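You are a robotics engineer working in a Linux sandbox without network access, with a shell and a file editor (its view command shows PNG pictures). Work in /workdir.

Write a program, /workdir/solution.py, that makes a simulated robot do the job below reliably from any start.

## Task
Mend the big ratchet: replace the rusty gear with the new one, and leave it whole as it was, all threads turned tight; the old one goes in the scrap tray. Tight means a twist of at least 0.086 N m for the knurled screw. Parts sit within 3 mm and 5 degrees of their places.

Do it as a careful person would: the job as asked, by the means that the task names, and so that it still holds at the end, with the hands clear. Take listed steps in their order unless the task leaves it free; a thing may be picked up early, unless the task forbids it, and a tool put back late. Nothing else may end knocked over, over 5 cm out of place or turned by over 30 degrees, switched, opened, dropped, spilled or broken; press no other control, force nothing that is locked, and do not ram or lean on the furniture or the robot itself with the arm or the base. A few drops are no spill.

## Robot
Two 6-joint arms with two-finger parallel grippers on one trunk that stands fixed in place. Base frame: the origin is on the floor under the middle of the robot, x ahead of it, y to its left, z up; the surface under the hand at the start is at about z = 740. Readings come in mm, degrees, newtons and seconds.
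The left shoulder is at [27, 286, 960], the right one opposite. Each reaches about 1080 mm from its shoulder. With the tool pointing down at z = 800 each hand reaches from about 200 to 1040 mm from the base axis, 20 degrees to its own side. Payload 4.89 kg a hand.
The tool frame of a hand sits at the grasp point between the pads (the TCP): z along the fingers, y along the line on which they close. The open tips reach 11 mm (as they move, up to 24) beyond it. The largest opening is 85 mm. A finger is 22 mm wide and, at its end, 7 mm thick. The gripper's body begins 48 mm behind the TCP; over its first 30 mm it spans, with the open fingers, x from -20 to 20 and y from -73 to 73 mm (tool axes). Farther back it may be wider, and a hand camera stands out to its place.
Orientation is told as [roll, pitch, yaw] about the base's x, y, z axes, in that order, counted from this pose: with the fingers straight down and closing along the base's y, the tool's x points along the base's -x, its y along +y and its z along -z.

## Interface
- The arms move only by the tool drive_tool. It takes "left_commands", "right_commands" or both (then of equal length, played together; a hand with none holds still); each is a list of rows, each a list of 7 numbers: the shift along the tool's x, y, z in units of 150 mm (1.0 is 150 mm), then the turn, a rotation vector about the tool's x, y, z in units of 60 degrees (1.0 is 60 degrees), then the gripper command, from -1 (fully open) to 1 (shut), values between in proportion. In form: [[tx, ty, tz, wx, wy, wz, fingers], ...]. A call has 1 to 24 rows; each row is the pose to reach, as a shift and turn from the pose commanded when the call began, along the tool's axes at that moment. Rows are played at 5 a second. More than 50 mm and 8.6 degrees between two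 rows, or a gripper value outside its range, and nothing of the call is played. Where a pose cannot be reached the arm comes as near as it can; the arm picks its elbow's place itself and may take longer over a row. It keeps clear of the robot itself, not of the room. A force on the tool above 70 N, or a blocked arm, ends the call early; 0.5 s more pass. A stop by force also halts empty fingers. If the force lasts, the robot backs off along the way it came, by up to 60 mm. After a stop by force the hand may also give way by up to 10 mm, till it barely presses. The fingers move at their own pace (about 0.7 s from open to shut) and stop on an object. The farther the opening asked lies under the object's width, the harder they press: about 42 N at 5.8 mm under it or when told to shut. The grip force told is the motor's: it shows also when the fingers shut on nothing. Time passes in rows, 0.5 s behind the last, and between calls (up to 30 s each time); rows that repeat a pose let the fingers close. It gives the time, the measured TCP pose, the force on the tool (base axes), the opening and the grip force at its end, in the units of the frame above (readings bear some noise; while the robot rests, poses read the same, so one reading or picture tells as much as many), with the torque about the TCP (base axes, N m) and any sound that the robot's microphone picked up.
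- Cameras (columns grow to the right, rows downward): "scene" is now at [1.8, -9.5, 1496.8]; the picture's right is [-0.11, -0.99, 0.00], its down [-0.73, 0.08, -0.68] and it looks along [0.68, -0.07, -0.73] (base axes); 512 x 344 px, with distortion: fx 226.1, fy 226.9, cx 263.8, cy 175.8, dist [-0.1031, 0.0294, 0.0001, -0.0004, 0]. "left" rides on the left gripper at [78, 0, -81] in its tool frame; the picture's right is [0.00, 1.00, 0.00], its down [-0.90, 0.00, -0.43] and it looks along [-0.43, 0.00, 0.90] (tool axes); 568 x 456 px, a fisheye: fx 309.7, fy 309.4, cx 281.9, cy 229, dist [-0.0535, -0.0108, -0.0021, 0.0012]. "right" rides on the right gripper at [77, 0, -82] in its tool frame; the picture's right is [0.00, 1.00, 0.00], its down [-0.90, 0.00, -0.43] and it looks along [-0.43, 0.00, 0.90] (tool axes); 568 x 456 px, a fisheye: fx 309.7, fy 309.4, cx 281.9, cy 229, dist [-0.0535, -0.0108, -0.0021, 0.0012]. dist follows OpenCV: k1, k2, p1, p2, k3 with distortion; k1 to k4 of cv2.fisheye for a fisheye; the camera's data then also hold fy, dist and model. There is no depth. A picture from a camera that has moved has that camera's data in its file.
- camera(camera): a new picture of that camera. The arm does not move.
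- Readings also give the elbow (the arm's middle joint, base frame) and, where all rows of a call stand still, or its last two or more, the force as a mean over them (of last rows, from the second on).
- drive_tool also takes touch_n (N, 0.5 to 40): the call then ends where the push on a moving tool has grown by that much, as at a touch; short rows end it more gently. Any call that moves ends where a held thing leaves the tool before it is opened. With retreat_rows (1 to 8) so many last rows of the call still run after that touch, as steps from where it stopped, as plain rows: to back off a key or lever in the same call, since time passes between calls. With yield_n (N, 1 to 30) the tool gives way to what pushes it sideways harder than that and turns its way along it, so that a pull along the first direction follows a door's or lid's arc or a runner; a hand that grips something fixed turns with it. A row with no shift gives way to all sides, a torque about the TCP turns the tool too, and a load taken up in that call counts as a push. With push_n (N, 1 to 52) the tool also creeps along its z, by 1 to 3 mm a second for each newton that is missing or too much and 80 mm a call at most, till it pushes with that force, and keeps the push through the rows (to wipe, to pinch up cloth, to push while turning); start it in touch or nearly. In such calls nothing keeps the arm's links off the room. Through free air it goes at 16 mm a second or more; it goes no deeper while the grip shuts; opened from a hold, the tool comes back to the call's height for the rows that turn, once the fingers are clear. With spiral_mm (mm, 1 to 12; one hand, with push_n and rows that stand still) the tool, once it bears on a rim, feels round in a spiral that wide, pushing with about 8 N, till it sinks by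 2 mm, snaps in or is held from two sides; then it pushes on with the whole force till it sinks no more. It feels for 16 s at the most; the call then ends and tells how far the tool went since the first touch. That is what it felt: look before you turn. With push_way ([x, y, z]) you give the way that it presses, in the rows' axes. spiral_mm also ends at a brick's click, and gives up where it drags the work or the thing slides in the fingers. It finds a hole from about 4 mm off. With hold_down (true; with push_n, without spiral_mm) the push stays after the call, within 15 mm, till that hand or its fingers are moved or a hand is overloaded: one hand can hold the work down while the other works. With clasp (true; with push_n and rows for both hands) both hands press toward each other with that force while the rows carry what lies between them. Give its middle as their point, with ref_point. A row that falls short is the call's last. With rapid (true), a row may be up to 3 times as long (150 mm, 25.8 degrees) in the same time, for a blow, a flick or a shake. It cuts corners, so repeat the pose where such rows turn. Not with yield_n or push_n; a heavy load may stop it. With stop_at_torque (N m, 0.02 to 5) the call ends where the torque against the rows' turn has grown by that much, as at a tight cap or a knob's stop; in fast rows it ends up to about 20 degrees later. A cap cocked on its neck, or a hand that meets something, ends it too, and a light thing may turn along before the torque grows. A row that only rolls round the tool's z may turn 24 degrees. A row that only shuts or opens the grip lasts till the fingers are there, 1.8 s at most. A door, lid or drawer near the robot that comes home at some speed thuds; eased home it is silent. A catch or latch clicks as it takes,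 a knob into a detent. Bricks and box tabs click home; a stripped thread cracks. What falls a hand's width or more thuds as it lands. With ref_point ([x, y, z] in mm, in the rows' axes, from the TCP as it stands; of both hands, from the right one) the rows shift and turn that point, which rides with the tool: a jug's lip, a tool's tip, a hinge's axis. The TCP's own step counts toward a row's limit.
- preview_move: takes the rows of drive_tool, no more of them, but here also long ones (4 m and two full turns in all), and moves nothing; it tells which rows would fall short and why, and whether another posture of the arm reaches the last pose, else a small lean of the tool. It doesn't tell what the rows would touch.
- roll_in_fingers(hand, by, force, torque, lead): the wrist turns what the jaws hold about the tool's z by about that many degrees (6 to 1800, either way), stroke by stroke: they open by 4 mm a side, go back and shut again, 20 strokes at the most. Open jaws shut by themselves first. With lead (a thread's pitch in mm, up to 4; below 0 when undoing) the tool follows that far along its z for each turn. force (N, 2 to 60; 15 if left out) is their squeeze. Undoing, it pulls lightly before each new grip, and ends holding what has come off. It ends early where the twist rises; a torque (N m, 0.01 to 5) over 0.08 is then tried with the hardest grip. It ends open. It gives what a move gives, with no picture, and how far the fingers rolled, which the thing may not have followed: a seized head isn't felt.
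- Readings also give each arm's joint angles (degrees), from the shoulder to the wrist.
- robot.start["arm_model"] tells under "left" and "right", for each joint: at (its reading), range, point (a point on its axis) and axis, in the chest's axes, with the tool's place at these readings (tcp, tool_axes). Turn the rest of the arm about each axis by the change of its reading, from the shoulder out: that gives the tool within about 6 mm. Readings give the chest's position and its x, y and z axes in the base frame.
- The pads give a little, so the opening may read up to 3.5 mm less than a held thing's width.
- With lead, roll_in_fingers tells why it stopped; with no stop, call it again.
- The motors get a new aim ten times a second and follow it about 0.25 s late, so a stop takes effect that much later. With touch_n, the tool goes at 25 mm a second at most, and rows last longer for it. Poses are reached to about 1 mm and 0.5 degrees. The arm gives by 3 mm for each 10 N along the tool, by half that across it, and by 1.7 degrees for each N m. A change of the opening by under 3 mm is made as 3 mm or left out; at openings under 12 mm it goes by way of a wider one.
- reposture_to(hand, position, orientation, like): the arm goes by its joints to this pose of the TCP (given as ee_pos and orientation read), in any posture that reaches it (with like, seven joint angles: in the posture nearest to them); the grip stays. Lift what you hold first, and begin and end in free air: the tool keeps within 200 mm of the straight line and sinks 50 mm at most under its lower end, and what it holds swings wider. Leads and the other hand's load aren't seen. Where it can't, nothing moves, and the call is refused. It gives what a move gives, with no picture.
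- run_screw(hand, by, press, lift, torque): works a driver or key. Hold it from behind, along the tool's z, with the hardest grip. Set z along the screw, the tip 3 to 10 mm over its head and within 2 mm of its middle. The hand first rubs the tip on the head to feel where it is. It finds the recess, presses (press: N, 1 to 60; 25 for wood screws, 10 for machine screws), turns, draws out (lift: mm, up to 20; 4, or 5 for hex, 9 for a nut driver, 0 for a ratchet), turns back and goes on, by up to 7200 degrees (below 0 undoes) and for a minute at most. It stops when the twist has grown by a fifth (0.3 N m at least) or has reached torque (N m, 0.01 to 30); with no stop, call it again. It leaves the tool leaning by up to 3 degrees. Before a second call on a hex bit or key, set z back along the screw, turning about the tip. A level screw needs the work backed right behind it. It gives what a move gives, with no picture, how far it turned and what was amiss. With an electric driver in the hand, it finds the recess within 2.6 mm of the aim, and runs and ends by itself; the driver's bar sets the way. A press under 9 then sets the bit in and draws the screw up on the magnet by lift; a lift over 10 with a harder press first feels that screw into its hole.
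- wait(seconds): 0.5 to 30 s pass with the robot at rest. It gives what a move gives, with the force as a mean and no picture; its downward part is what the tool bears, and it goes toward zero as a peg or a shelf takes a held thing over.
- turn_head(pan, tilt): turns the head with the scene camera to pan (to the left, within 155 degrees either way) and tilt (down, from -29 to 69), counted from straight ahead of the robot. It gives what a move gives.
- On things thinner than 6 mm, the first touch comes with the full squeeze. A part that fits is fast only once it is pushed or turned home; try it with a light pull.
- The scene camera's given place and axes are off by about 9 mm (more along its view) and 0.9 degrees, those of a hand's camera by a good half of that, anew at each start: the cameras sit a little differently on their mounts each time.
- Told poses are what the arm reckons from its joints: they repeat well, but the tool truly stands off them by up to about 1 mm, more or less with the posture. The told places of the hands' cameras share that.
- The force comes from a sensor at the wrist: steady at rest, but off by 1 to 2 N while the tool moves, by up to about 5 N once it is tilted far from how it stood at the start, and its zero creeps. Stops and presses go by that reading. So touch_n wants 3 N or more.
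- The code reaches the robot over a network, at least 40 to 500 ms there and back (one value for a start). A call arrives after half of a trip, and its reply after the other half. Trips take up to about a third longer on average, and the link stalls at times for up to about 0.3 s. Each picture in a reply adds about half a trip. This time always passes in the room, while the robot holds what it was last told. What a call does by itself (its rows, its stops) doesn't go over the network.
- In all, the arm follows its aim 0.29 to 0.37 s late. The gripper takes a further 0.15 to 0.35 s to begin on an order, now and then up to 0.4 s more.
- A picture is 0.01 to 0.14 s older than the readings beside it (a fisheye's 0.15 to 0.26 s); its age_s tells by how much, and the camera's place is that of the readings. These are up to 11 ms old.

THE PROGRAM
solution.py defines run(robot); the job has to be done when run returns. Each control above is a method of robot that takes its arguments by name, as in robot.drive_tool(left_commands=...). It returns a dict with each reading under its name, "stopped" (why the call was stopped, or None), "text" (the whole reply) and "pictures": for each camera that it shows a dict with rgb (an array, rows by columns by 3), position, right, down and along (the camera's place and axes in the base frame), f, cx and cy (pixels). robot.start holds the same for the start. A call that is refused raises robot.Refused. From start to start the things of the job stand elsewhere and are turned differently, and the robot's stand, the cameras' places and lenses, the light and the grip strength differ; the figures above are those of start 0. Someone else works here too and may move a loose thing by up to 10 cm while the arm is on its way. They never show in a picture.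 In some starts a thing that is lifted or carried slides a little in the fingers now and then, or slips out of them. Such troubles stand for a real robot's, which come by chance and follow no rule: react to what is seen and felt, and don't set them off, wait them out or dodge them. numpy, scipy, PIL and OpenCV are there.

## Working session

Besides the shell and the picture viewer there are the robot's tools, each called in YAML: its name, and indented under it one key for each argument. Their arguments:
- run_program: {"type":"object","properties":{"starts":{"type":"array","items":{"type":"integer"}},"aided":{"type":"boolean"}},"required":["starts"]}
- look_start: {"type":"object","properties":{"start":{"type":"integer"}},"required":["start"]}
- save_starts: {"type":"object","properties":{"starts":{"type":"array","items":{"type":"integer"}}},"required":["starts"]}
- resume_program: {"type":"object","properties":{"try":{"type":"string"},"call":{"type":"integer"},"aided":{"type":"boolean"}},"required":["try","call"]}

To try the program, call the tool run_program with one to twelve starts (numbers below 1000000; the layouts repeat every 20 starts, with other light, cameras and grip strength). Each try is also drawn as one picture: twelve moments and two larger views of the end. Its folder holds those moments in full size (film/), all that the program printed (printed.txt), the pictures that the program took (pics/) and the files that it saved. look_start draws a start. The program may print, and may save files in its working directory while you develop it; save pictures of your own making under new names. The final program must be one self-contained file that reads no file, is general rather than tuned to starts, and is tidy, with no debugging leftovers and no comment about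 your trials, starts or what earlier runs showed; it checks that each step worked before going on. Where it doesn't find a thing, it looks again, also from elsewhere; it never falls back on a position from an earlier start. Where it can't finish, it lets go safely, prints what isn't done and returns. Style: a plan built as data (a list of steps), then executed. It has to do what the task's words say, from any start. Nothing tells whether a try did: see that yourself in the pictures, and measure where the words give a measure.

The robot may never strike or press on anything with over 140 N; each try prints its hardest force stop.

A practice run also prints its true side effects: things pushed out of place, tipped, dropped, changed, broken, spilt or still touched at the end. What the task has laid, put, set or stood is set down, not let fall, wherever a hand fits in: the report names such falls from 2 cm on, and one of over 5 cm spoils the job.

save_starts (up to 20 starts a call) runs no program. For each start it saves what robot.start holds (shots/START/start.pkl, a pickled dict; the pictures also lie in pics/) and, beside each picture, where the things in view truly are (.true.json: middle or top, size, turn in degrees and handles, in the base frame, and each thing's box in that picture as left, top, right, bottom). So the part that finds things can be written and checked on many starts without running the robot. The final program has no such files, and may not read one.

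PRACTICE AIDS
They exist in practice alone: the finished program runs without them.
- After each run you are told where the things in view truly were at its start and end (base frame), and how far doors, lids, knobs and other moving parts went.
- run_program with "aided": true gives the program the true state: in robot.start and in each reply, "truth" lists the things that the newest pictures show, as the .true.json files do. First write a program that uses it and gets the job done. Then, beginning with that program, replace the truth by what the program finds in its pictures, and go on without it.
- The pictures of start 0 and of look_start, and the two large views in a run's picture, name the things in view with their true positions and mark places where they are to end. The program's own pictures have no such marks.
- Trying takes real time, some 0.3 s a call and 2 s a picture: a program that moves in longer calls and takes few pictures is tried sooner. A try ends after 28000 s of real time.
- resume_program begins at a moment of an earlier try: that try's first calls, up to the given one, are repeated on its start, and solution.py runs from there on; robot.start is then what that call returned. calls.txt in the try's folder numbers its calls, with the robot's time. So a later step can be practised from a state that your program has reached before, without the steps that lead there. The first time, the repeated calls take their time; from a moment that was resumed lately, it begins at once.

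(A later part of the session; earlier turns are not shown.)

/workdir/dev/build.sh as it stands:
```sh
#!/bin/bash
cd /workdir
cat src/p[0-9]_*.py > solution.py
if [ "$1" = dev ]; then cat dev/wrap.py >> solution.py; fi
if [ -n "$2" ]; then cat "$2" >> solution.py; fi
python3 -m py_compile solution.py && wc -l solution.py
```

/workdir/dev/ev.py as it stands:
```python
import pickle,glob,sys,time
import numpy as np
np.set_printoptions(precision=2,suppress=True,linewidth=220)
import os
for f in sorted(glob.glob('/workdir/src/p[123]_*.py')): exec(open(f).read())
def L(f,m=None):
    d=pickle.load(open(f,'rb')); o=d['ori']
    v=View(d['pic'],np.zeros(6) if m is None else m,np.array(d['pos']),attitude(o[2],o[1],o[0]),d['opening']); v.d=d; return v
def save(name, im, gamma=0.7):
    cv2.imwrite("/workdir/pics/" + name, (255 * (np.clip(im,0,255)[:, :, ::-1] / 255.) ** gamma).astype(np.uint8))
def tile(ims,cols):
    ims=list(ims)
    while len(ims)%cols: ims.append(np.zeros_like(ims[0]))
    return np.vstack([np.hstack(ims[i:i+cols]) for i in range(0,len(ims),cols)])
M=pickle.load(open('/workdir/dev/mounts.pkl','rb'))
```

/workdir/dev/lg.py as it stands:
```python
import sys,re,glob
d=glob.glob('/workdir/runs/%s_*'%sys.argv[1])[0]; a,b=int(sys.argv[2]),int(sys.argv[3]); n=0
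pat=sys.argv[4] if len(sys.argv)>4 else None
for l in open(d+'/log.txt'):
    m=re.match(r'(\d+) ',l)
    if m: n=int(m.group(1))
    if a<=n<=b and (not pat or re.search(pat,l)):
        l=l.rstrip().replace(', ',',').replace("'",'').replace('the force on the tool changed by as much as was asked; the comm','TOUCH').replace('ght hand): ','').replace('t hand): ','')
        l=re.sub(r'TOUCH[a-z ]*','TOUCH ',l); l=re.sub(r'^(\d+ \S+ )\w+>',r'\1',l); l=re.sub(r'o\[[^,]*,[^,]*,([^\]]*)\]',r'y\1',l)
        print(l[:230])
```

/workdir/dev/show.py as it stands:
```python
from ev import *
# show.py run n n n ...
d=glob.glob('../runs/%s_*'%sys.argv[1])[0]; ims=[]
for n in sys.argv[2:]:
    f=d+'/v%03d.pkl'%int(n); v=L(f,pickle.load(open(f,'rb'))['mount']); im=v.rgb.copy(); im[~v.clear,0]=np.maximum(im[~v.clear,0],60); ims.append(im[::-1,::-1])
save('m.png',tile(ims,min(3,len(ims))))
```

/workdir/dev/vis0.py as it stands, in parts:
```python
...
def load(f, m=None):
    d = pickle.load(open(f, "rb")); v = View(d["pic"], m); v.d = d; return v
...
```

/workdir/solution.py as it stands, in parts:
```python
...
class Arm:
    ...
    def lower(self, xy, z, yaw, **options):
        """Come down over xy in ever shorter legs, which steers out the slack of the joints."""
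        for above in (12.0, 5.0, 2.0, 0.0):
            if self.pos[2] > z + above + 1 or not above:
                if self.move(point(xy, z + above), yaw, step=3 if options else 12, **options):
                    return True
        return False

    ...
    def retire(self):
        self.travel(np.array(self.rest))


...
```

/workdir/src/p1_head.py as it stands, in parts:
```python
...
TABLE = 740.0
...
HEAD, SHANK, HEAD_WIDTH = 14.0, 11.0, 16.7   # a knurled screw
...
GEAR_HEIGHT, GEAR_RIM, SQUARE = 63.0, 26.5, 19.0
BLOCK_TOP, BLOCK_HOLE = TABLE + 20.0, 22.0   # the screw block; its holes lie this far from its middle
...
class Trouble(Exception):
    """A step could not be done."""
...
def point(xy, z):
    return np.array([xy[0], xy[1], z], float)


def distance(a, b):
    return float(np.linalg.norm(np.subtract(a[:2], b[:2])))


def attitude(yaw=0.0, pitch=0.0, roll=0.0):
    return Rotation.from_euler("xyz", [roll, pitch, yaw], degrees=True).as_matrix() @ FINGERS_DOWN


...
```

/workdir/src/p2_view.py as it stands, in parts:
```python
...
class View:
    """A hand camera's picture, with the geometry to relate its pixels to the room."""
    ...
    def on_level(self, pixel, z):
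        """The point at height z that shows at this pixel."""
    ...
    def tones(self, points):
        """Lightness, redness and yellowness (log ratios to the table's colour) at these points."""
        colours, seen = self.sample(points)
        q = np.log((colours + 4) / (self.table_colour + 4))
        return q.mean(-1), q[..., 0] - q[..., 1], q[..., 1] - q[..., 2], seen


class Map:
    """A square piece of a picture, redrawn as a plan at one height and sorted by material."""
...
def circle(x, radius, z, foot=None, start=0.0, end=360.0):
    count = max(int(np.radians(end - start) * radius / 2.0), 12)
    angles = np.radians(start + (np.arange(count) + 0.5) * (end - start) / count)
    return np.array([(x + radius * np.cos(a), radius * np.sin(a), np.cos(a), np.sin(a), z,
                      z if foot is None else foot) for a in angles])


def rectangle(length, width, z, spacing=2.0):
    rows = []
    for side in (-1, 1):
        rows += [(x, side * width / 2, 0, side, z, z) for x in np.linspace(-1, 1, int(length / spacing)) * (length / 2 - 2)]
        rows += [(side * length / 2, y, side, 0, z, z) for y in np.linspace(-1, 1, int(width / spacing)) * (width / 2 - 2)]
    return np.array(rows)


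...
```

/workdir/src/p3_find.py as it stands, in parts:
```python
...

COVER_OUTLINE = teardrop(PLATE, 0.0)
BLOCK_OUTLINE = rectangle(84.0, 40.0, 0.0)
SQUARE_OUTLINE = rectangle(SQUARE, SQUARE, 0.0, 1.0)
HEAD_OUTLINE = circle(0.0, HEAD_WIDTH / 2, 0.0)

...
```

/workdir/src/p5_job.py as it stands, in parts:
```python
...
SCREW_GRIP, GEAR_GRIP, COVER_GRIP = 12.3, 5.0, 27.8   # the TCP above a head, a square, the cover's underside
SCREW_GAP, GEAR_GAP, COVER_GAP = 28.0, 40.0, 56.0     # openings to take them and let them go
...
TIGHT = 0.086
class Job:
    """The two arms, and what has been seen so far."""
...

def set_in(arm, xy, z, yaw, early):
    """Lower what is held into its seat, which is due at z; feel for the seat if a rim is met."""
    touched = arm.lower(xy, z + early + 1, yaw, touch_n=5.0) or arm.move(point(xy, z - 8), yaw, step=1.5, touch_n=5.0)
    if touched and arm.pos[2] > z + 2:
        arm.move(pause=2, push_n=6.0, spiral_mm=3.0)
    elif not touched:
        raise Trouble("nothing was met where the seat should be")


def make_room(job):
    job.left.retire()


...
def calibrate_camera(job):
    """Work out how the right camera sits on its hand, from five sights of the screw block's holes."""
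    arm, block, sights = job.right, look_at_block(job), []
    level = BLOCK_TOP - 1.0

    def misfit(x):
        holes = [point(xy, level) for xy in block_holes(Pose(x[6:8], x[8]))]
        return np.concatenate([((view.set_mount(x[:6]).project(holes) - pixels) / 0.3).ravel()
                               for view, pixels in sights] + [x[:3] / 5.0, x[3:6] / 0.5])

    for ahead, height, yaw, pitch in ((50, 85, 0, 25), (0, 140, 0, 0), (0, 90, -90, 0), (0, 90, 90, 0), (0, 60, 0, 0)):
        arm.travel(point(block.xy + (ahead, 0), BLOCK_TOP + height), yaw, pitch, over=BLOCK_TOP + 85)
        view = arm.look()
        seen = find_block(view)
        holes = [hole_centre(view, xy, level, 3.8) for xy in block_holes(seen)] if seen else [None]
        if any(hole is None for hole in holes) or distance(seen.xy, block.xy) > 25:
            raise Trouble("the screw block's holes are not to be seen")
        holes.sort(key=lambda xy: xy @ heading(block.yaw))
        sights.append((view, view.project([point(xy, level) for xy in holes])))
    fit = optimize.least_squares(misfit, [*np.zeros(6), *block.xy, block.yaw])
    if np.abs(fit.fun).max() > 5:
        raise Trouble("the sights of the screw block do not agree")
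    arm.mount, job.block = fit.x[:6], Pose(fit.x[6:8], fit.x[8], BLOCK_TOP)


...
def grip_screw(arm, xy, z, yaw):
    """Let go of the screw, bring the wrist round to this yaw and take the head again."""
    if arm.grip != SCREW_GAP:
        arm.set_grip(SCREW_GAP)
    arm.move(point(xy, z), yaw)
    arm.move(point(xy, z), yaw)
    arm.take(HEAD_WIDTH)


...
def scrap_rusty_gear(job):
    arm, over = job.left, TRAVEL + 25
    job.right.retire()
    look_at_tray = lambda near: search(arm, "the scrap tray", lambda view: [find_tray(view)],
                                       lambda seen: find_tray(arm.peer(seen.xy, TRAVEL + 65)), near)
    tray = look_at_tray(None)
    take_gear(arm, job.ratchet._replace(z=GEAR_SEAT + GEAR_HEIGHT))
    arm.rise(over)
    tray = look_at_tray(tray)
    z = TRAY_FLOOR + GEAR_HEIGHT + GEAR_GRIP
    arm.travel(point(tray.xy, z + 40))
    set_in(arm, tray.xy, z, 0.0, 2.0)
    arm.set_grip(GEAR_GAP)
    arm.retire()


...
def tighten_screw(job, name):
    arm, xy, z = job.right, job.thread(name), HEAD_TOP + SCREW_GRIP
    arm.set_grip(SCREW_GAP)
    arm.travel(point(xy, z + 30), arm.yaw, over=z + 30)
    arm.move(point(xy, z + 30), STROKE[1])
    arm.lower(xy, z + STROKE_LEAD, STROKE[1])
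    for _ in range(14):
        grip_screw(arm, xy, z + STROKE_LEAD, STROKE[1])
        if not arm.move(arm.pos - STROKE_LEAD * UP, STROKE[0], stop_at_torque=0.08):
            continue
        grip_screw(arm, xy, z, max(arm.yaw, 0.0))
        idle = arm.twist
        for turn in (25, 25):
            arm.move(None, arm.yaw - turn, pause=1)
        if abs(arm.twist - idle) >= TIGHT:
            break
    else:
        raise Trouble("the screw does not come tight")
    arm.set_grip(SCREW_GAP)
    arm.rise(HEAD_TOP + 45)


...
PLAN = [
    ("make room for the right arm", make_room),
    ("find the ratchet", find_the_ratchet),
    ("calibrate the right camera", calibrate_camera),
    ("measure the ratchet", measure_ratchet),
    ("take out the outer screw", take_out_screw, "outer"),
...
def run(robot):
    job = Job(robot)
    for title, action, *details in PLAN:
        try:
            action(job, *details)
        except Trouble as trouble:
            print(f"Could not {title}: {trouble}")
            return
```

run_program:
  starts: [4]
  aided: true

```text
start 4: the program ran to its end; ended at 64 s after 66 calls; force stops 0; side effects: none; picture: runs/016_start4/film.png
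truly, at the start (base frame, mm): new gear middle [579.0, -31.0, 771.0], turned 129.0 degrees; ratchet cover middle [680.0, -77.0, 797.0], turned -90.0 degrees; knurled screw middle [680.0, -93.0, 796.0], turned -90.0 degrees; knurled screw middle [680.0, -130.0, 796.0], turned -90.0 degrees; rusty gear middle [680.0, -40.0, 794.0], turned -90.0 degrees; scrap top [698.0, 128.0, 744.0], turned -92.0 degrees; scrap tray middle [698.0, 128.0, 756.0], turned -92.0 degrees; screw block middle [565.0, -290.0, 750.0], turned -90.0 degrees; leaflet middle [921.0, -196.0, 873.0], turned -90.0 degrees; gear block middle [555.0, -170.0, 746.0], turned -90.0 degrees
truly, at the end (base frame, mm): new gear middle [579.0, -31.0, 771.0], turned 129.0 degrees; ratchet cover middle [680.0, -77.0, 797.0], turned -90.0 degrees; knurled screw middle [680.0, -93.0, 796.0], turned -90.0 degrees; knurled screw middle [680.0, -130.0, 796.0], turned -90.0 degrees; rusty gear middle [680.0, -40.0, 794.0], turned -90.0 degrees; scrap top [698.0, 128.0, 744.0], turned -92.0 degrees; gear block middle [555.0, -170.0, 746.0], turned -90.0 degrees; screw block middle [565.0, -290.0, 750.0], turned -90.0 degrees; leaflet middle [921.0, -196.0, 873.0], turned -90.0 degrees; scrap tray middle [698.0, 128.0, 756.0], turned -92.0 degrees
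x [0.0, 0.0, 0.0, 0.0, 1.0, 1.0, 1.0, 1.0, 1.0, 1.0, 1.0, 1.0, 1.0, 1.0, -0.1, -0.1, -0.1, -0.1]
y [0.0, 0.0, 0.0, 1.0, 1.0, 1.0, 1.0, 1.0, 2.0, 1.9, 1.9, 0.9, 0.9, 0.9, 0.9, 0.9, -0.1, -0.1]
yaw [0.0, 0.0, 0.0, 0.5, 0.5, 0.5, 0.5, 1.0, 1.0, 1.0, 1.0, 0.5, 0.5, 0.5, 0.5, 0.0, 0.0, 0.0]
[[ 5.997e+02 -1.506e+02  8.873e+02 -1.000e-01  1.000e-01  1.000e-01]
 [ 5.997e+02 -1.506e+02  8.811e+02 -1.000e-01  1.000e-01  1.000e-01]
 [ 6.000e+02 -1.507e+02  8.779e+02 -1.000e-01  1.000e-01  1.000e-01]
 [ 5.999e+02 -1.506e+02  8.759e+02 -1.000e-01  1.000e-01  1.000e-01]
 [ 6.000e+02 -1.509e+02  8.741e+02 -1.000e-01  1.000e-01  1.000e-01]
 [ 6.003e+02 -1.507e+02  8.642e+02 -1.000e-01  1.000e-01  1.000e-01]
 [ 6.000e+02 -1.505e+02  8.786e+02 -1.000e-01  1.000e-01  1.000e-01]
 [ 6.002e+02 -1.508e+02  8.985e+02  0.000e+00  1.000e-01  1.000e-01]
 [ 6.000e+02 -1.508e+02  8.789e+02 -1.000e-01  1.000e-01  1.000e-01]
 [ 6.001e+02 -1.505e+02  8.757e+02 -1.000e-01  1.000e-01  1.000e-01]
 [ 6.002e+02 -1.507e+02  8.728e+02 -1.000e-01  1.000e-01  1.000e-01]]
```

```bash
cd /workdir; for d in runs/012_start*; do echo $d $(grep -E "^(grip [0-9]|[0-5] )" $d/printed.txt | grep -o "array(\[[^]]*\])" | tr -d 'array([]) ' | awk -F, '{printf "%s ", $3}') $(grep -c "left the tool" $d/printed.txt) $(grep "^grip t" $d/printed.txt | grep -o "ff [0-9.]*"); done; python3 dev/lg.py 015 376 472 | grep -v "set_grip\|rise\|camera\|>take r\|lower\|grip_screw" | tail -32 | cut -c1-170
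```

```text
runs/012_start20 -36. -36. -37. -36. -36. -36. -36. 0 ff 34.1
runs/012_start21 -36. -37. -37. -37. -37. -36. -36. 0 ff 39.3
runs/012_start22 -37. -37. -37. -37. -37. -38. -37. 0 ff 40.4
runs/012_start23 -36. -78. -134. -134. -134. -134. -79. 1 ff 39.1
runs/012_start25 -36. -36. -37. -41. -42. -48. -48. 0 ff 30.7
runs/012_start26 -36. -36. -36. -37. -37. -36. -37. 0 ff 30.6
runs/012_start27 -36. -36. -37. -36. -36. -37. -36. 0 ff 34.1
runs/012_start28 -36. -36. -36. -36. -36. -36. -36. 0 ff 37.7
runs/012_start29 -36. -36. -36. -36. -36. -36. -36. 0 ff 33.7
runs/012_start30 -36. -36. -36. -40. -41. -41. -41. 0 ff 35.7
runs/012_start31 -36. -37. -37. -37. -37. -37. -37. 0 ff 42.4
runs/012_start32 -36. -36. -36. -37. -36. -37. -37. 0 ff 33.7
378 558.0 tighten_screw r 1 p[679.4,-129.3,851.2] y161.9 F[-0.2,0.0,-0.3] T-0.01 op28.5/0.0
379 558.9 tighten_screw r 1 p[679.4,-129.3,851.2] y161.9 F[-0.2,0.0,-0.1] T-0.01 op28.5/0.0
388 570.5 tighten_screw r 12{stop_at_torque: 0.08} p[679.8,-130.1,821.0] y-120.2 F[0.1,-2.4,0.1] T0.0 op16.7/36.9  [screw2 680 -130 800 y-40 t0]
394 582.1 tighten_screw r 12{stop_at_torque: 0.08} p[679.3,-130.7,821.2] y-119.9 F[2.3,-1.7,0.0] T0.01 op16.7/36.8  [screw2 680 -130 799 y39 t0]
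400 593.2 tighten_screw r 12{stop_at_torque: 0.08} p[679.5,-130.6,821.0] y-120.5 F[2.0,-2.0,-0.2] T0.01 op16.7/36.7  [screw2 680 -130 798 y116 t0]
406 604.7 tighten_screw r 12{stop_at_torque: 0.08} p[679.1,-130.9,821.7] y-120.0 F[1.5,-1.9,-0.2] T0.0 op16.7/36.4  [screw2 680 -130 797 y-166 t0]
412 616.1 tighten_screw r 12{stop_at_torque: 0.08} p[679.8,-130.1,821.0] y-107.2 F[1.7,2.2,0.0] T-0.07 op16.7/36.8 2 (rithe torque grew by the amount asked; the commanded
418 624.2 tighten_screw r 3 p[678.6,-129.5,822.3] y-24.9 F[-0.9,0.3,0.2] T0.1 op16.7/36.8  [screw2 680 -130 796 y-85 t0]
419 625.6 tighten_screw r 3 p[679.0,-129.1,822.3] y-49.9 F[1.4,1.0,-0.3] T0.1 op16.7/36.8
423 629.8 tighten_screw r 1 p[679.4,-93.1,851.7] y-49.9 F[0.0,0.4,-0.4] T-0.01 op28.5/0.1
424 632.3 tighten_screw r 9 p[679.9,-92.8,851.0] y162.2 F[0.5,0.2,-0.4] T-0.02 op28.5/0.1
433 644.1 tighten_screw r 12{stop_at_torque: 0.08} p[679.5,-93.4,820.8] y-120.4 F[2.0,-2.2,-0.1] T0.0 op16.7/36.4  [screw1 680 -93 799 y156 t0]
439 655.2 tighten_screw r 12{stop_at_torque: 0.08} p[679.4,-93.6,821.0] y-120.4 F[2.5,-2.3,0.1] T0.0 op16.7/37.1  [screw1 680 -93 798 y-126 t0]
445 666.5 tighten_screw r 12{stop_at_torque: 0.08} p[679.5,-93.5,821.0] y-120.4 F[0.8,0.0,-0.2] T0.0 op16.7/36.8  [screw1 680 -93 798 y-48 t0]
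451 677.9 tighten_screw r 12{stop_at_torque: 0.08} p[679.6,-93.7,822.3] y-120.1 F[3.7,-1.8,0.0] T0.0 op16.7/36.8  [screw1 680 -93 797 y30 t0]
457 688.3 tighten_screw r 12{stop_at_torque: 0.08} p[679.2,-93.4,821.6] y37.9 F[-3.7,-2.6,0.1] T0.0 op16.7/36.7  (rithe torque grew by the amount asked; the commanded pos
463 695.8 tighten_screw r 3 p[679.3,-93.1,821.6] y13.1 F[1.8,-1.2,0.3] T0.12 op16.7/36.6  [screw1 680 -93 796 y-95 t0]
464 697.2 tighten_screw r 3 p[679.2,-93.0,821.6] y-12.2 F[0.1,-1.4,-0.2] T0.1 op16.7/36.9  [screw1 680 -93 796 y-97 t0]
469 703.8 peer r 3 p[714.3,-91.6,875.1] y0.1 F[-0.9,-0.4,0.2] T-0.02 op85.2/0.0
472 708.8 retire r 10 p[520.6,-430.7,999.1] y0.0 F[0.0,0.1,-0.4] T-0.02 op85.2/0.1
```

```bash
cd /workdir; cat > src/p4_arm.py <<'E'


# ---------------------------------------------------------------------------- moving an arm

TRAVEL = TABLE + 135.0        # a TCP this high clears everything on the table
SURVEY = TABLE + 260.0
OPEN, SHUT = 85.0, 0.0
TOUCH = 5.0


class Slipped(Trouble):
    """The thing in the fingers has left them."""


class Arm:
    """One arm. Each move is reckoned from the measured pose, so that errors never add up."""

    def __init__(self, robot, side, rest):
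        self.robot, self.side, self.rest = robot, side, np.array(rest)
        self.mount = np.zeros(6)
        self.grip, self.load, self.taken_at = OPEN, None, None
        self._note(robot.start)

    def _note(self, reply):
        read = lambda name: reply[f"{self.side}_{name}"]
        self.pos = np.array(read("ee_pos"), float)
        self.roll, self.pitch, self.yaw = read("orientation")
        self.axes = attitude(self.yaw, self.pitch, self.roll)
        self.twist, self.opening, self.stopped = read("ft_torque")[2], read("opening"), reply["stopped"]

    def _play(self, poses, **options):
        """Play poses (x, y, z, yaw, pitch, roll); tell whether a stop asked for in the options came."""
        rows, last = [], np.zeros(3)
        for pose in poses:
            turn = Rotation.from_matrix(self.axes.T @ attitude(*pose[3:])).as_rotvec(degrees=True)
            if np.linalg.norm(turn - last) > 180:
                turn *= 1 - 360 / np.linalg.norm(turn)
            last = turn
            rows.append([*map(float, self.axes.T @ (pose[:3] - self.pos) / 150), *map(float, turn / 60),
                         1 - 2 * self.grip / OPEN])
        self._note(self.robot.drive_tool(**{f"{self.side}_commands": rows}, **options))
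        if self.load and self.opening < self.load - 6:
            self.load = None
            raise Slipped("it slipped out of the fingers")
        if self.stopped and not options:
            raise Trouble(self.stopped)
        return bool(self.stopped)

    @property
    def pose(self):
        return np.array([*self.pos, self.yaw, self.pitch, self.roll])

    def move(self, place=None, yaw=None, pitch=0.0, step=40.0, **options):
        """Go in a straight line, by `step` a row; place and yaw stay unless they are given."""
        goal = np.array([*(self.pos if place is None else place), self.yaw if yaw is None else yaw, pitch, 0.0])
        while True:
            # The arm takes whole millimetres along the tool's axes, and half degrees.
            way = goal - self.pose
            way = np.array([*self.axes @ np.round(self.axes.T @ way[:3]), *np.round(way[3:] * 2) / 2])
            length = np.linalg.norm(way[:3])
            turn_a_row = 23.7 if np.hypot(way[4], way[5]) < 1.5 and length < 12 else 8.0
            count = int(np.ceil(max(length / step, np.linalg.norm(way[3:]) / turn_a_row)))
            if count and self._play([self.pose + way * k / count for k in range(1, min(count, 24) + 1)], **options):
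                return True
            if count <= 24:
                return False

    def rise(self, z):
        if self.pos[2] < z - 3:
            self.move(point(self.pos, z), pitch=self.pitch, step=15 if self.load else 35)

    def travel(self, place, yaw=0.0, pitch=0.0, over=TRAVEL):
        """Go up until everything is cleared, across, and down again."""
        step = 25 if self.load else 45
        if distance(self.pos, place) > 12:
            self.rise(over)
            if place[2] < over - 3:
                self.move(point(place, over), yaw, pitch, step)
        self.move(place, yaw, pitch, step)
        if np.linalg.norm(self.pos - place) > 8:
            raise Trouble(f"the {self.side} arm does not reach {np.round(place)}")

    def set_grip(self, opening):
        if opening != self.grip:
            self.grip, self.load = opening, None
            self._play([self.pose])

    def take(self, width):
        """Shut the fingers, and make sure that something of this width is between them."""
        self.set_grip(SHUT)
        if not width - 3.5 < self.opening < width + 2.5:
            self._play([self.pose] * 3)
        if not width - 3.5 < self.opening < width + 2.5:
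            raise Trouble(f"the fingers closed to {self.opening} mm where {width} mm were due")
        self.load, self.taken_at = width, self.pose

    def reach_down(self, xy, z, yaw):
        """Bring the open fingers down round a thing, minding that they touch nothing."""
        self.move(point(xy, min(self.pos[2], z + 22)), yaw)
        if self.move(point(xy, z), yaw, step=5.0, touch_n=TOUCH + 3) and self.pos[2] > z + 2:
            raise Trouble("the fingers met something on their way down")
        self.move(point(xy, z), yaw)

    def set_in(self, xy, z, yaw, rim=0.0):
        """Lower the load by touch to its seat, due at z; if it meets the seat's rim, feel for the way in."""
        touched = (self.move(point(xy, z + rim + 6), yaw, step=4.0, touch_n=TOUCH)
                   or self.move(point(xy, z + rim + 3), yaw, step=2.0, touch_n=TOUCH)
                   or self.move(point(self.pos, z - 8), step=2.0, touch_n=TOUCH))
        if not touched:
            raise Trouble("nothing was met where the seat should be")
        if rim and self.pos[2] > z + 2:
            self._play([self.pose] * 3, push_n=6.0, spiral_mm=3.0)

    def look(self):
        self._note(self.robot.wait(seconds=0.5))
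        picture = self.robot.camera(camera=self.side)["pictures"][self.side]
        return View(picture, self.mount, self.pos, self.axes, self.opening)

    def peer(self, xy, z=TRAVEL):
        """Take a picture from almost straight above xy, with the fingers out of the way."""
        self.travel(point(xy + np.array([35.0, 0.0]), z), pitch=15.0, over=min(z, TRAVEL))
        return self.look()
E
python3 - <<'E'
import re
s=open('/workdir/src/p3_find.py').read()
s=s.replace("rectangle(SQUARE, SQUARE, 0.0, 1.0)","rectangle(SQUARE, SQUARE, -CHAMFER, 1.0)").replace("circle(0.0, HEAD_WIDTH / 2, 0.0)","circle(0.0, HEAD_WIDTH / 2, -CHAMFER)")
s=s.replace("COVER_OUTLINE = ","CHAMFER = 0.8\nCOVER_OUTLINE = ",1)
open('/workdir/src/p3_find.py','w').write(s)
s=open('/workdir/src/p5_job.py').read()
a=s.index("def set_in("); b=s.index("def make_room")
s=s[:a]+s[b:]
s=s.replace("level = BLOCK_TOP - 1.0","level = BLOCK_TOP").replace("np.abs(fit.fun).max() > 5","np.abs(fit.fun).max() > 8")
s=s.replace("job.left.retire()","job.left.travel(job.left.rest)").replace("job.right.retire()","job.right.travel(job.right.rest)").replace("arm.retire()","arm.travel(arm.rest)")
s=re.sub(r"set_in\(arm, ","arm.set_in(",s)
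s=s.replace("arm.lower(","arm.reach_down(")
s=s.replace('''    if arm.grip != SCREW_GAP:
        arm.set_grip(SCREW_GAP)
''','''    arm.set_grip(SCREW_GAP)
''')
s=s.replace("arm.set_in(spot, TABLE + COVER_GRIP, job.yaw, 2.0)","arm.set_in(spot, TABLE + COVER_GRIP, job.yaw)").replace("arm.set_in(tray.xy, z, 0.0, 2.0)","arm.set_in(tray.xy, z, 0.0)")
s=s.replace('''        for turn in (25, 25):
            arm.move(None, arm.yaw - turn, pause=1)
        if abs(arm.twist - idle) >= TIGHT:''','''        twists = []
        for turn in (16, 8, 8, 8, 8, 8, 8):
            arm.move(None, arm.yaw - turn)
            twists.append(arm.twist - idle)
        if max(twists) >= TIGHT:''')
s=s.replace('''    job = Job(robot)
    for title, action, *details in PLAN:
        try:
            action(job, *details)
        except Trouble as trouble:
            print(f"Could not {title}: {trouble}")
            return
''','''    job = Job(robot)
    for title, action, *details in PLAN:
        try:
            action(job, *details)
        except Trouble as trouble:
            print(f"Could not {title}: {trouble}")
            for arm in (job.left, job.right):
                if arm.pos[2] < 950 and not arm.load:
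                    xy = arm.pos[:2].copy()
                    arm.set_grip(45.0); arm.rise(TRAVEL); arm.set_grip(OPEN); arm.peer(xy, 900); arm.travel(point(xy, 900)); arm.look()
            return
''')
open('/workdir/src/p5_job.py','w').write(s)
E
dev/build.sh dev
```

```text
851 solution.py
```

run_program:
  starts: [23,25,30]
  aided: true

```text
start 23: the program ran to its end; ended at 262 s after 170 calls; force stops 0; side effects: none; picture: runs/017_start23/film.png
truly, at the start (base frame, mm): new gear middle [614.0, -13.0, 771.0], turned 1.0 degrees; ratchet cover middle [730.0, -27.0, 797.0], turned -90.0 degrees; knurled screw middle [730.0, -43.0, 796.0], turned -90.0 degrees; knurled screw middle [730.0, -80.0, 796.0], turned -90.0 degrees; rusty gear middle [730.0, 10.0, 794.0], turned -90.0 degrees; scrap top [703.0, 225.0, 744.0], turned -98.0 degrees; screw block middle [615.0, -240.0, 750.0], turned -90.0 degrees; gear block middle [605.0, -120.0, 746.0], turned -90.0 degrees; scrap tray middle [703.0, 225.0, 756.0], turned -98.0 degrees; leaflet middle [948.0, -44.0, 873.0], turned -96.0 degrees
truly, at the end (base frame, mm): new gear middle [614.0, -13.0, 771.0], turned 1.0 degrees; ratchet cover middle [730.0, -27.0, 797.0], turned -90.0 degrees; knurled screw middle [614.0, -262.0, 761.0], turned -76.0 degrees; knurled screw middle [614.0, -218.0, 761.0], turned -77.0 degrees; rusty gear middle [730.0, 10.0, 794.0], turned -90.0 degrees; scrap top [703.0, 225.0, 744.0], turned -98.0 degrees; leaflet middle [948.0, -44.0, 873.0], turned -96.0 degrees; gear block middle [605.0, -120.0, 746.0], turned -90.0 degrees; scrap tray middle [703.0, 225.0, 756.0], turned -98.0 degrees; screw block middle [615.0, -240.0, 750.0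], turned -90.0 degrees
Could not take off the cover: it slipped out of the fingers
calls 170

start 25: the program ran to its end; ended at 401 s after 276 calls; force stops 0; side effects: none; picture: runs/017_start25/film.png
truly, at the start (base frame, mm): new gear middle [711.0, -86.0, 771.0], turned 59.0 degrees; ratchet cover middle [630.0, -27.0, 797.0], turned -90.0 degrees; knurled screw middle [630.0, -43.0, 796.0], turned -90.0 degrees; knurled screw middle [630.0, -80.0, 796.0], turned -90.0 degrees; rusty gear middle [630.0, 10.0, 794.0], turned -90.0 degrees; scrap top [691.0, 234.0, 744.0], turned -94.0 degrees; scrap tray middle [691.0, 234.0, 756.0], turned -94.0 degrees; screw block middle [515.0, -240.0, 750.0], turned -90.0 degrees; gear block middle [505.0, -120.0, 746.0], turned -90.0 degrees; leaflet middle [860.0, -102.0, 873.0], turned -91.0 degrees
truly, at the end (base frame, mm): new gear middle [630.0, 10.0, 795.0], turned 90.0 degrees; ratchet cover middle [630.0, -26.0, 797.0], turned -90.0 degrees; knurled screw middle [516.0, -262.0, 761.0], turned -79.0 degrees; knurled screw middle [516.0, -218.0, 761.0], turned -68.0 degrees; rusty gear middle [692.0, 233.0, 775.0], turned -90.0 degrees; scrap top [691.0, 234.0, 744.0], turned -94.0 degrees; screw block middle [515.0, -240.0, 750.0], turned -90.0 degrees; gear block middle [505.0, -120.0, 746.0], turned -90.0 degrees; scrap tray middle [691.0, 234.0, 756.0], turned -94.0 degrees; leaflet middle [860.0, -102.0, 873.0], turned -91.0 degrees
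Could not start the inner screw: the screw block is nowhere to be seen
calls 276

start 30: the program ran to its end; ended at 327 s after 193 calls; force stops 0; side effects: none; picture: runs/017_start30/film.png
truly, at the start (base frame, mm): new gear middle [714.0, -142.0, 771.0], turned -35.0 degrees; ratchet cover middle [630.0, -77.0, 797.0], turned -90.0 degrees; knurled screw middle [630.0, -93.0, 796.0], turned -90.0 degrees; knurled screw middle [630.0, -130.0, 796.0], turned -90.0 degrees; rusty gear middle [630.0, -40.0, 794.0], turned -90.0 degrees; scrap top [655.0, 191.0, 744.0], turned -125.0 degrees; screw block middle [515.0, -290.0, 750.0], turned -90.0 degrees; scrap tray middle [655.0, 191.0, 756.0], turned -125.0 degrees; gear block middle [505.0, -170.0, 746.0], turned -90.0 degrees; leaflet middle [886.0, -139.0, 873.0], turned -91.0 degrees
truly, at the end (base frame, mm): new gear middle [714.0, -142.0, 771.0], turned -35.0 degrees; ratchet cover middle [499.0, -39.0, 747.0], turned -90.0 degrees; knurled screw middle [512.0, -311.0, 761.0], turned -90.0 degrees; knurled screw middle [512.0, -268.0, 761.0], turned -78.0 degrees; rusty gear middle [632.0, -40.0, 797.0], turned -92.0 degrees; scrap top [655.0, 191.0, 744.0], turned -125.0 degrees; gear block middle [505.0, -170.0, 746.0], turned -90.0 degrees; scrap tray middle [655.0, 191.0, 756.0], turned -125.0 degrees; leaflet middle [886.0, -139.0, 873.0], turned -91.0 degrees; screw block middle [513.0, -290.0, 750.0], turned -91.0 degrees
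Could not put the rusty gear in the scrap tray: it slipped out of the fingers
calls 193
```

```bash
cd /workdir; cat > dev/carry.py <<'E'
# in-hand height of the carried thing over each carry
import sys,re,glob
for d in sorted(sum([glob.glob('/workdir/runs/%s*'%a) for a in sys.argv[1:]],[])):
    print(d[-11:]); cur=None; out=''; last={}
    for l in open(d+'/log.txt'):
        m=re.match(r'(\d+) (\S+) (\S+) (\w) (\S+?)(\{.*\})? p\[(.*?)\].* op([\d.]+)/([\d.]+)',l)
        if not m: continue
        p=[float(x) for x in m.group(7).split(',')]; op=float(m.group(8)); ff=float(m.group(9))
        th={t[0]:[float(x) for x in t[1:]] for t in re.findall(r'\[([a-z ]+\d?) (\S+) (\S+) (\S+) y(\S+) t(\S+)\]',l)}
        if 'set_grip' in m.group(3) and ff<5:
            if len(out.split())>4: print('  ',out)
            out=''; continue
        if ff>20 and th:
            k=min(th,key=lambda k:abs(th[k][0]-p[0])+abs(th[k][1]-p[1]))
            if not out: out='%s %s %s:'%(m.group(1),m.group(3).split('>')[0][:14],k.replace(' ','_'))
            out+=' %.0f'%(th[k][2]-p[2])+('/t%d'%th[k][4] if th[k][4]>1.5 else '')+('(OUT)' if op<2 else '')
E
python3 dev/carry.py 017; python3 dev/lg.py 017_start23/..//017 0 0 2>/dev/null; sed -i "s#'/workdir/runs/%s_\*'%sys.argv\[1\]#'/workdir/runs/%s*'%sys.argv[1]#" dev/lg.py; sed -i "s#'../runs/%s_\*'#'../runs/%s*'#" dev/show.py; python3 dev/lg.py 017_start23 155 163;  python3 dev/lg.py 017_start30 178 186
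```

```text
017_start23
   52 take_out_screw screw2: -24 -24
   78 take_out_screw screw2: -20 -20 -21 -21 -20 -20 -21 -21 -21 -21
   115 take_out_screw screw1: -24 -24
   136 take_out_screw screw1: -20 -20 -21 -21 -21 -20 -21 -20 -20 -21
017_start25
   78 take_out_screw screw2: -21 -21 -21 -21 -21 -21 -21 -20 -20 -21 -21 -20
   123 take_out_screw screw1: -21 -22
   134 take_out_screw screw1: -20 -20 -20 -20 -20 -20 -20 -20/t15 -19/t15 -20 -20 -20 -20 -20
   164 take_off_cover cover: -21 -21 -21 -21 -21 -21 -21
   186 scrap_rusty_ge rusty_gear: -36 -37 -37 -36/t15 -36/t15 -37 -40 -41 -40
   217 fit_new_gear new_gear: -36 -36 -36 -37 -36 -36 -36 -36
   243 put_on_cover cover: -21 -21 -21 -21 -22 -21 -22
017_start30
   81 take_out_screw screw2: -20 -20 -21 -20 -20 -20 -21 -20 -20 -20
   137 take_out_screw screw1: -20 -20 -21 -21 -23 -23 -24 -23 -23 -24
   162 take_off_cover cover: -21 -22 -21 -21 -21 -21 -21
155 244.5 take_cover r 5 p[730.8,8.8,874.9] y0.1 F[0.4,0.3,0.0] T-0.02 op56.0/0.0
156 245.4 take_cover r 1 p[729.1,9.8,858.3] y0.1 F[0.2,0.5,0.4] T0.02 op56.0/0.1
157 246.3 take_cover>reach_down r 1 p[730.4,9.6,839.1] y0.1 F[0.1,0.0,0.2] T0.01 op56.0/0.0
158 248.0 take_cover>reach_down r 5{touch_n: 8.0} p[730.1,9.9,817.8] y0.1 F[0.0,0.3,0.3] T0.0 op56.0/0.0
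159 248.9 take_cover>reach_down r 1 p[730.0,9.9,817.7] y0.1 F[0.2,0.2,0.3] T0.0 op56.0/0.0
160 251.2 take_cover>take>set_grip r 1 p[729.9,8.9,818.1] y0.1 F[0.0,1.1,0.1] T0.0 op38.8/38.2
161 253.3 take_cover r 9 p[730.0,9.2,854.5] y0.1 F[0.2,0.4,-0.5] T-0.02 op28.0/0.0  (rithe held thing left the tool; the commanded pose is now the [cover 730 -27 797 y-90 t0] [rusty gear 730 10 794 y-90 t0]
162 254.8 set_grip r 1 p[730.0,9.1,854.9] y0.1 F[0.5,0.4,-0.2] T0.0 op44.8/0.1
163 255.7 rise r 1 p[729.8,8.7,874.7] y0.1 F[0.9,0.8,-0.2] T-0.01 op44.8/0.0
178 305.2 take_gear>set_grip l 1 p[685.0,181.9,938.9] y0.1 F[1.2,0.2,0.8] T0.04 op40.4/0.0
179 308.1 take_gear l 6 p[628.7,-38.6,873.8] y0.2 F[0.7,0.4,0.3] T0.0 op40.4/0.2
180 310.0 take_gear l 1 p[630.0,-39.6,866.6] y-0.3 F[0.7,0.3,0.8] T0.0 op40.4/0.1
181 311.1 take_gear>reach_down l 1 p[630.2,-40.0,853.2] y-0.3 F[0.2,0.4,0.7] T0.01 op40.4/0.0
182 312.9 take_gear>reach_down l 5{touch_n: 8.0} p[629.2,-39.9,830.9] y-0.3 F[0.4,-0.1,1.2] T0.01 op40.4/0.1
183 314.6 take_gear>take>set_grip l 1 p[629.2,-39.8,831.0] y-0.3 F[0.0,0.6,1.2] T0.01 op18.9/35.5
184 316.6 take_gear l 7 p[628.9,-39.4,864.8] y-0.3 F[0.6,0.4,0.5] T-0.01 op0.0/26.2  (lefthe held thing left the tool; the commanded pose is now the  [rusty gear 632 -40 797 y-92 t5]
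185 318.6 set_grip l 1 p[628.9,-39.4,864.7] y-0.3 F[0.4,0.2,0.3] T0.0 op45.2/0.2
186 319.7 rise l 1 p[628.8,-39.5,875.2] y-0.3 F[0.8,0.2,0.3] T-0.02 op45.6/0.0
```

```bash
cd /workdir/dev; ls ../runs/017_start25/v2[4-9]* ../runs/017_start30/v1[89]*; cat > t11.py <<'E'
from ev import *
ims=[]
def LL(f): return L(f,pickle.load(open(f,'rb'))['mount'])
fs=sorted(glob.glob('../runs/017_start25/v*.pkl'))[-7:-5]+sorted(glob.glob('../runs/017_start30/v*.pkl'))[-2:-1]
for f in fs: ims.append(LL(f).rgb[::-1,::-1])
for f in fs:
    v=LL(f); p=Map(v,v.on_level(v.centre,760),760,142,0.5)
    im=np.zeros(p.seen.shape+(3,),np.uint8); im[p.seen]=(200,200,200); im[p.table]=(90,120,170); im[p.wood]=(200,150,100); im[p.tray]=(255,230,0); im[p.black]=(40,40,40); im[p.rust]=(220,40,0)
    ims.append(im[::-1,::-1][56:512,:568])
    print(f,v.table_colour)
v=LL(fs[0]); print(np.array(v.tones(np.array([[515,y,760] for y in range(-280,-198,8)]+[[528,y,760] for y in range(-280,-198,8)]))[:3]))
save('m.png',tile(ims,3),0.8)
E
python3 t11.py
```

```text
../runs/017_start25/v255.pkl
../runs/017_start25/v258.pkl
../runs/017_start25/v261.pkl
../runs/017_start25/v264.pkl
../runs/017_start25/v267.pkl
../runs/017_start25/v270.pkl
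../runs/017_start25/v273.pkl
../runs/017_start25/v276.pkl
../runs/017_start30/v190.pkl
../runs/017_start30/v193.pkl
../runs/017_start25/v258.pkl [ 91.54 108.84 130.08]
../runs/017_start25/v261.pkl [ 98.33 117.11 137.41]
../runs/017_start30/v190.pkl [105.26 124.56 139.86]
[[-0.33 -0.87 -1.07 -1.03 -0.4  -0.14 -0.26 -0.09 -2.08 -0.7  -0.45  0.02 -0.09 -0.45 -0.75 -0.53 -0.23 -0.11 -0.26 -0.74 -0.63 -0.51]
 [ 0.29  0.39  0.38  0.34  0.34  0.34  0.36  0.36  0.66  0.39  0.34  0.29  0.34  0.33  0.37  0.38  0.34  0.34  0.36  0.36  0.39  0.38]
 [ 0.35  0.49  0.45  0.39  0.41  0.41  0.55  0.57  0.8   0.44  0.45  0.29  0.37  0.36  0.42  0.47  0.44  0.42  0.39  0.45  0.52  0.46]]
```

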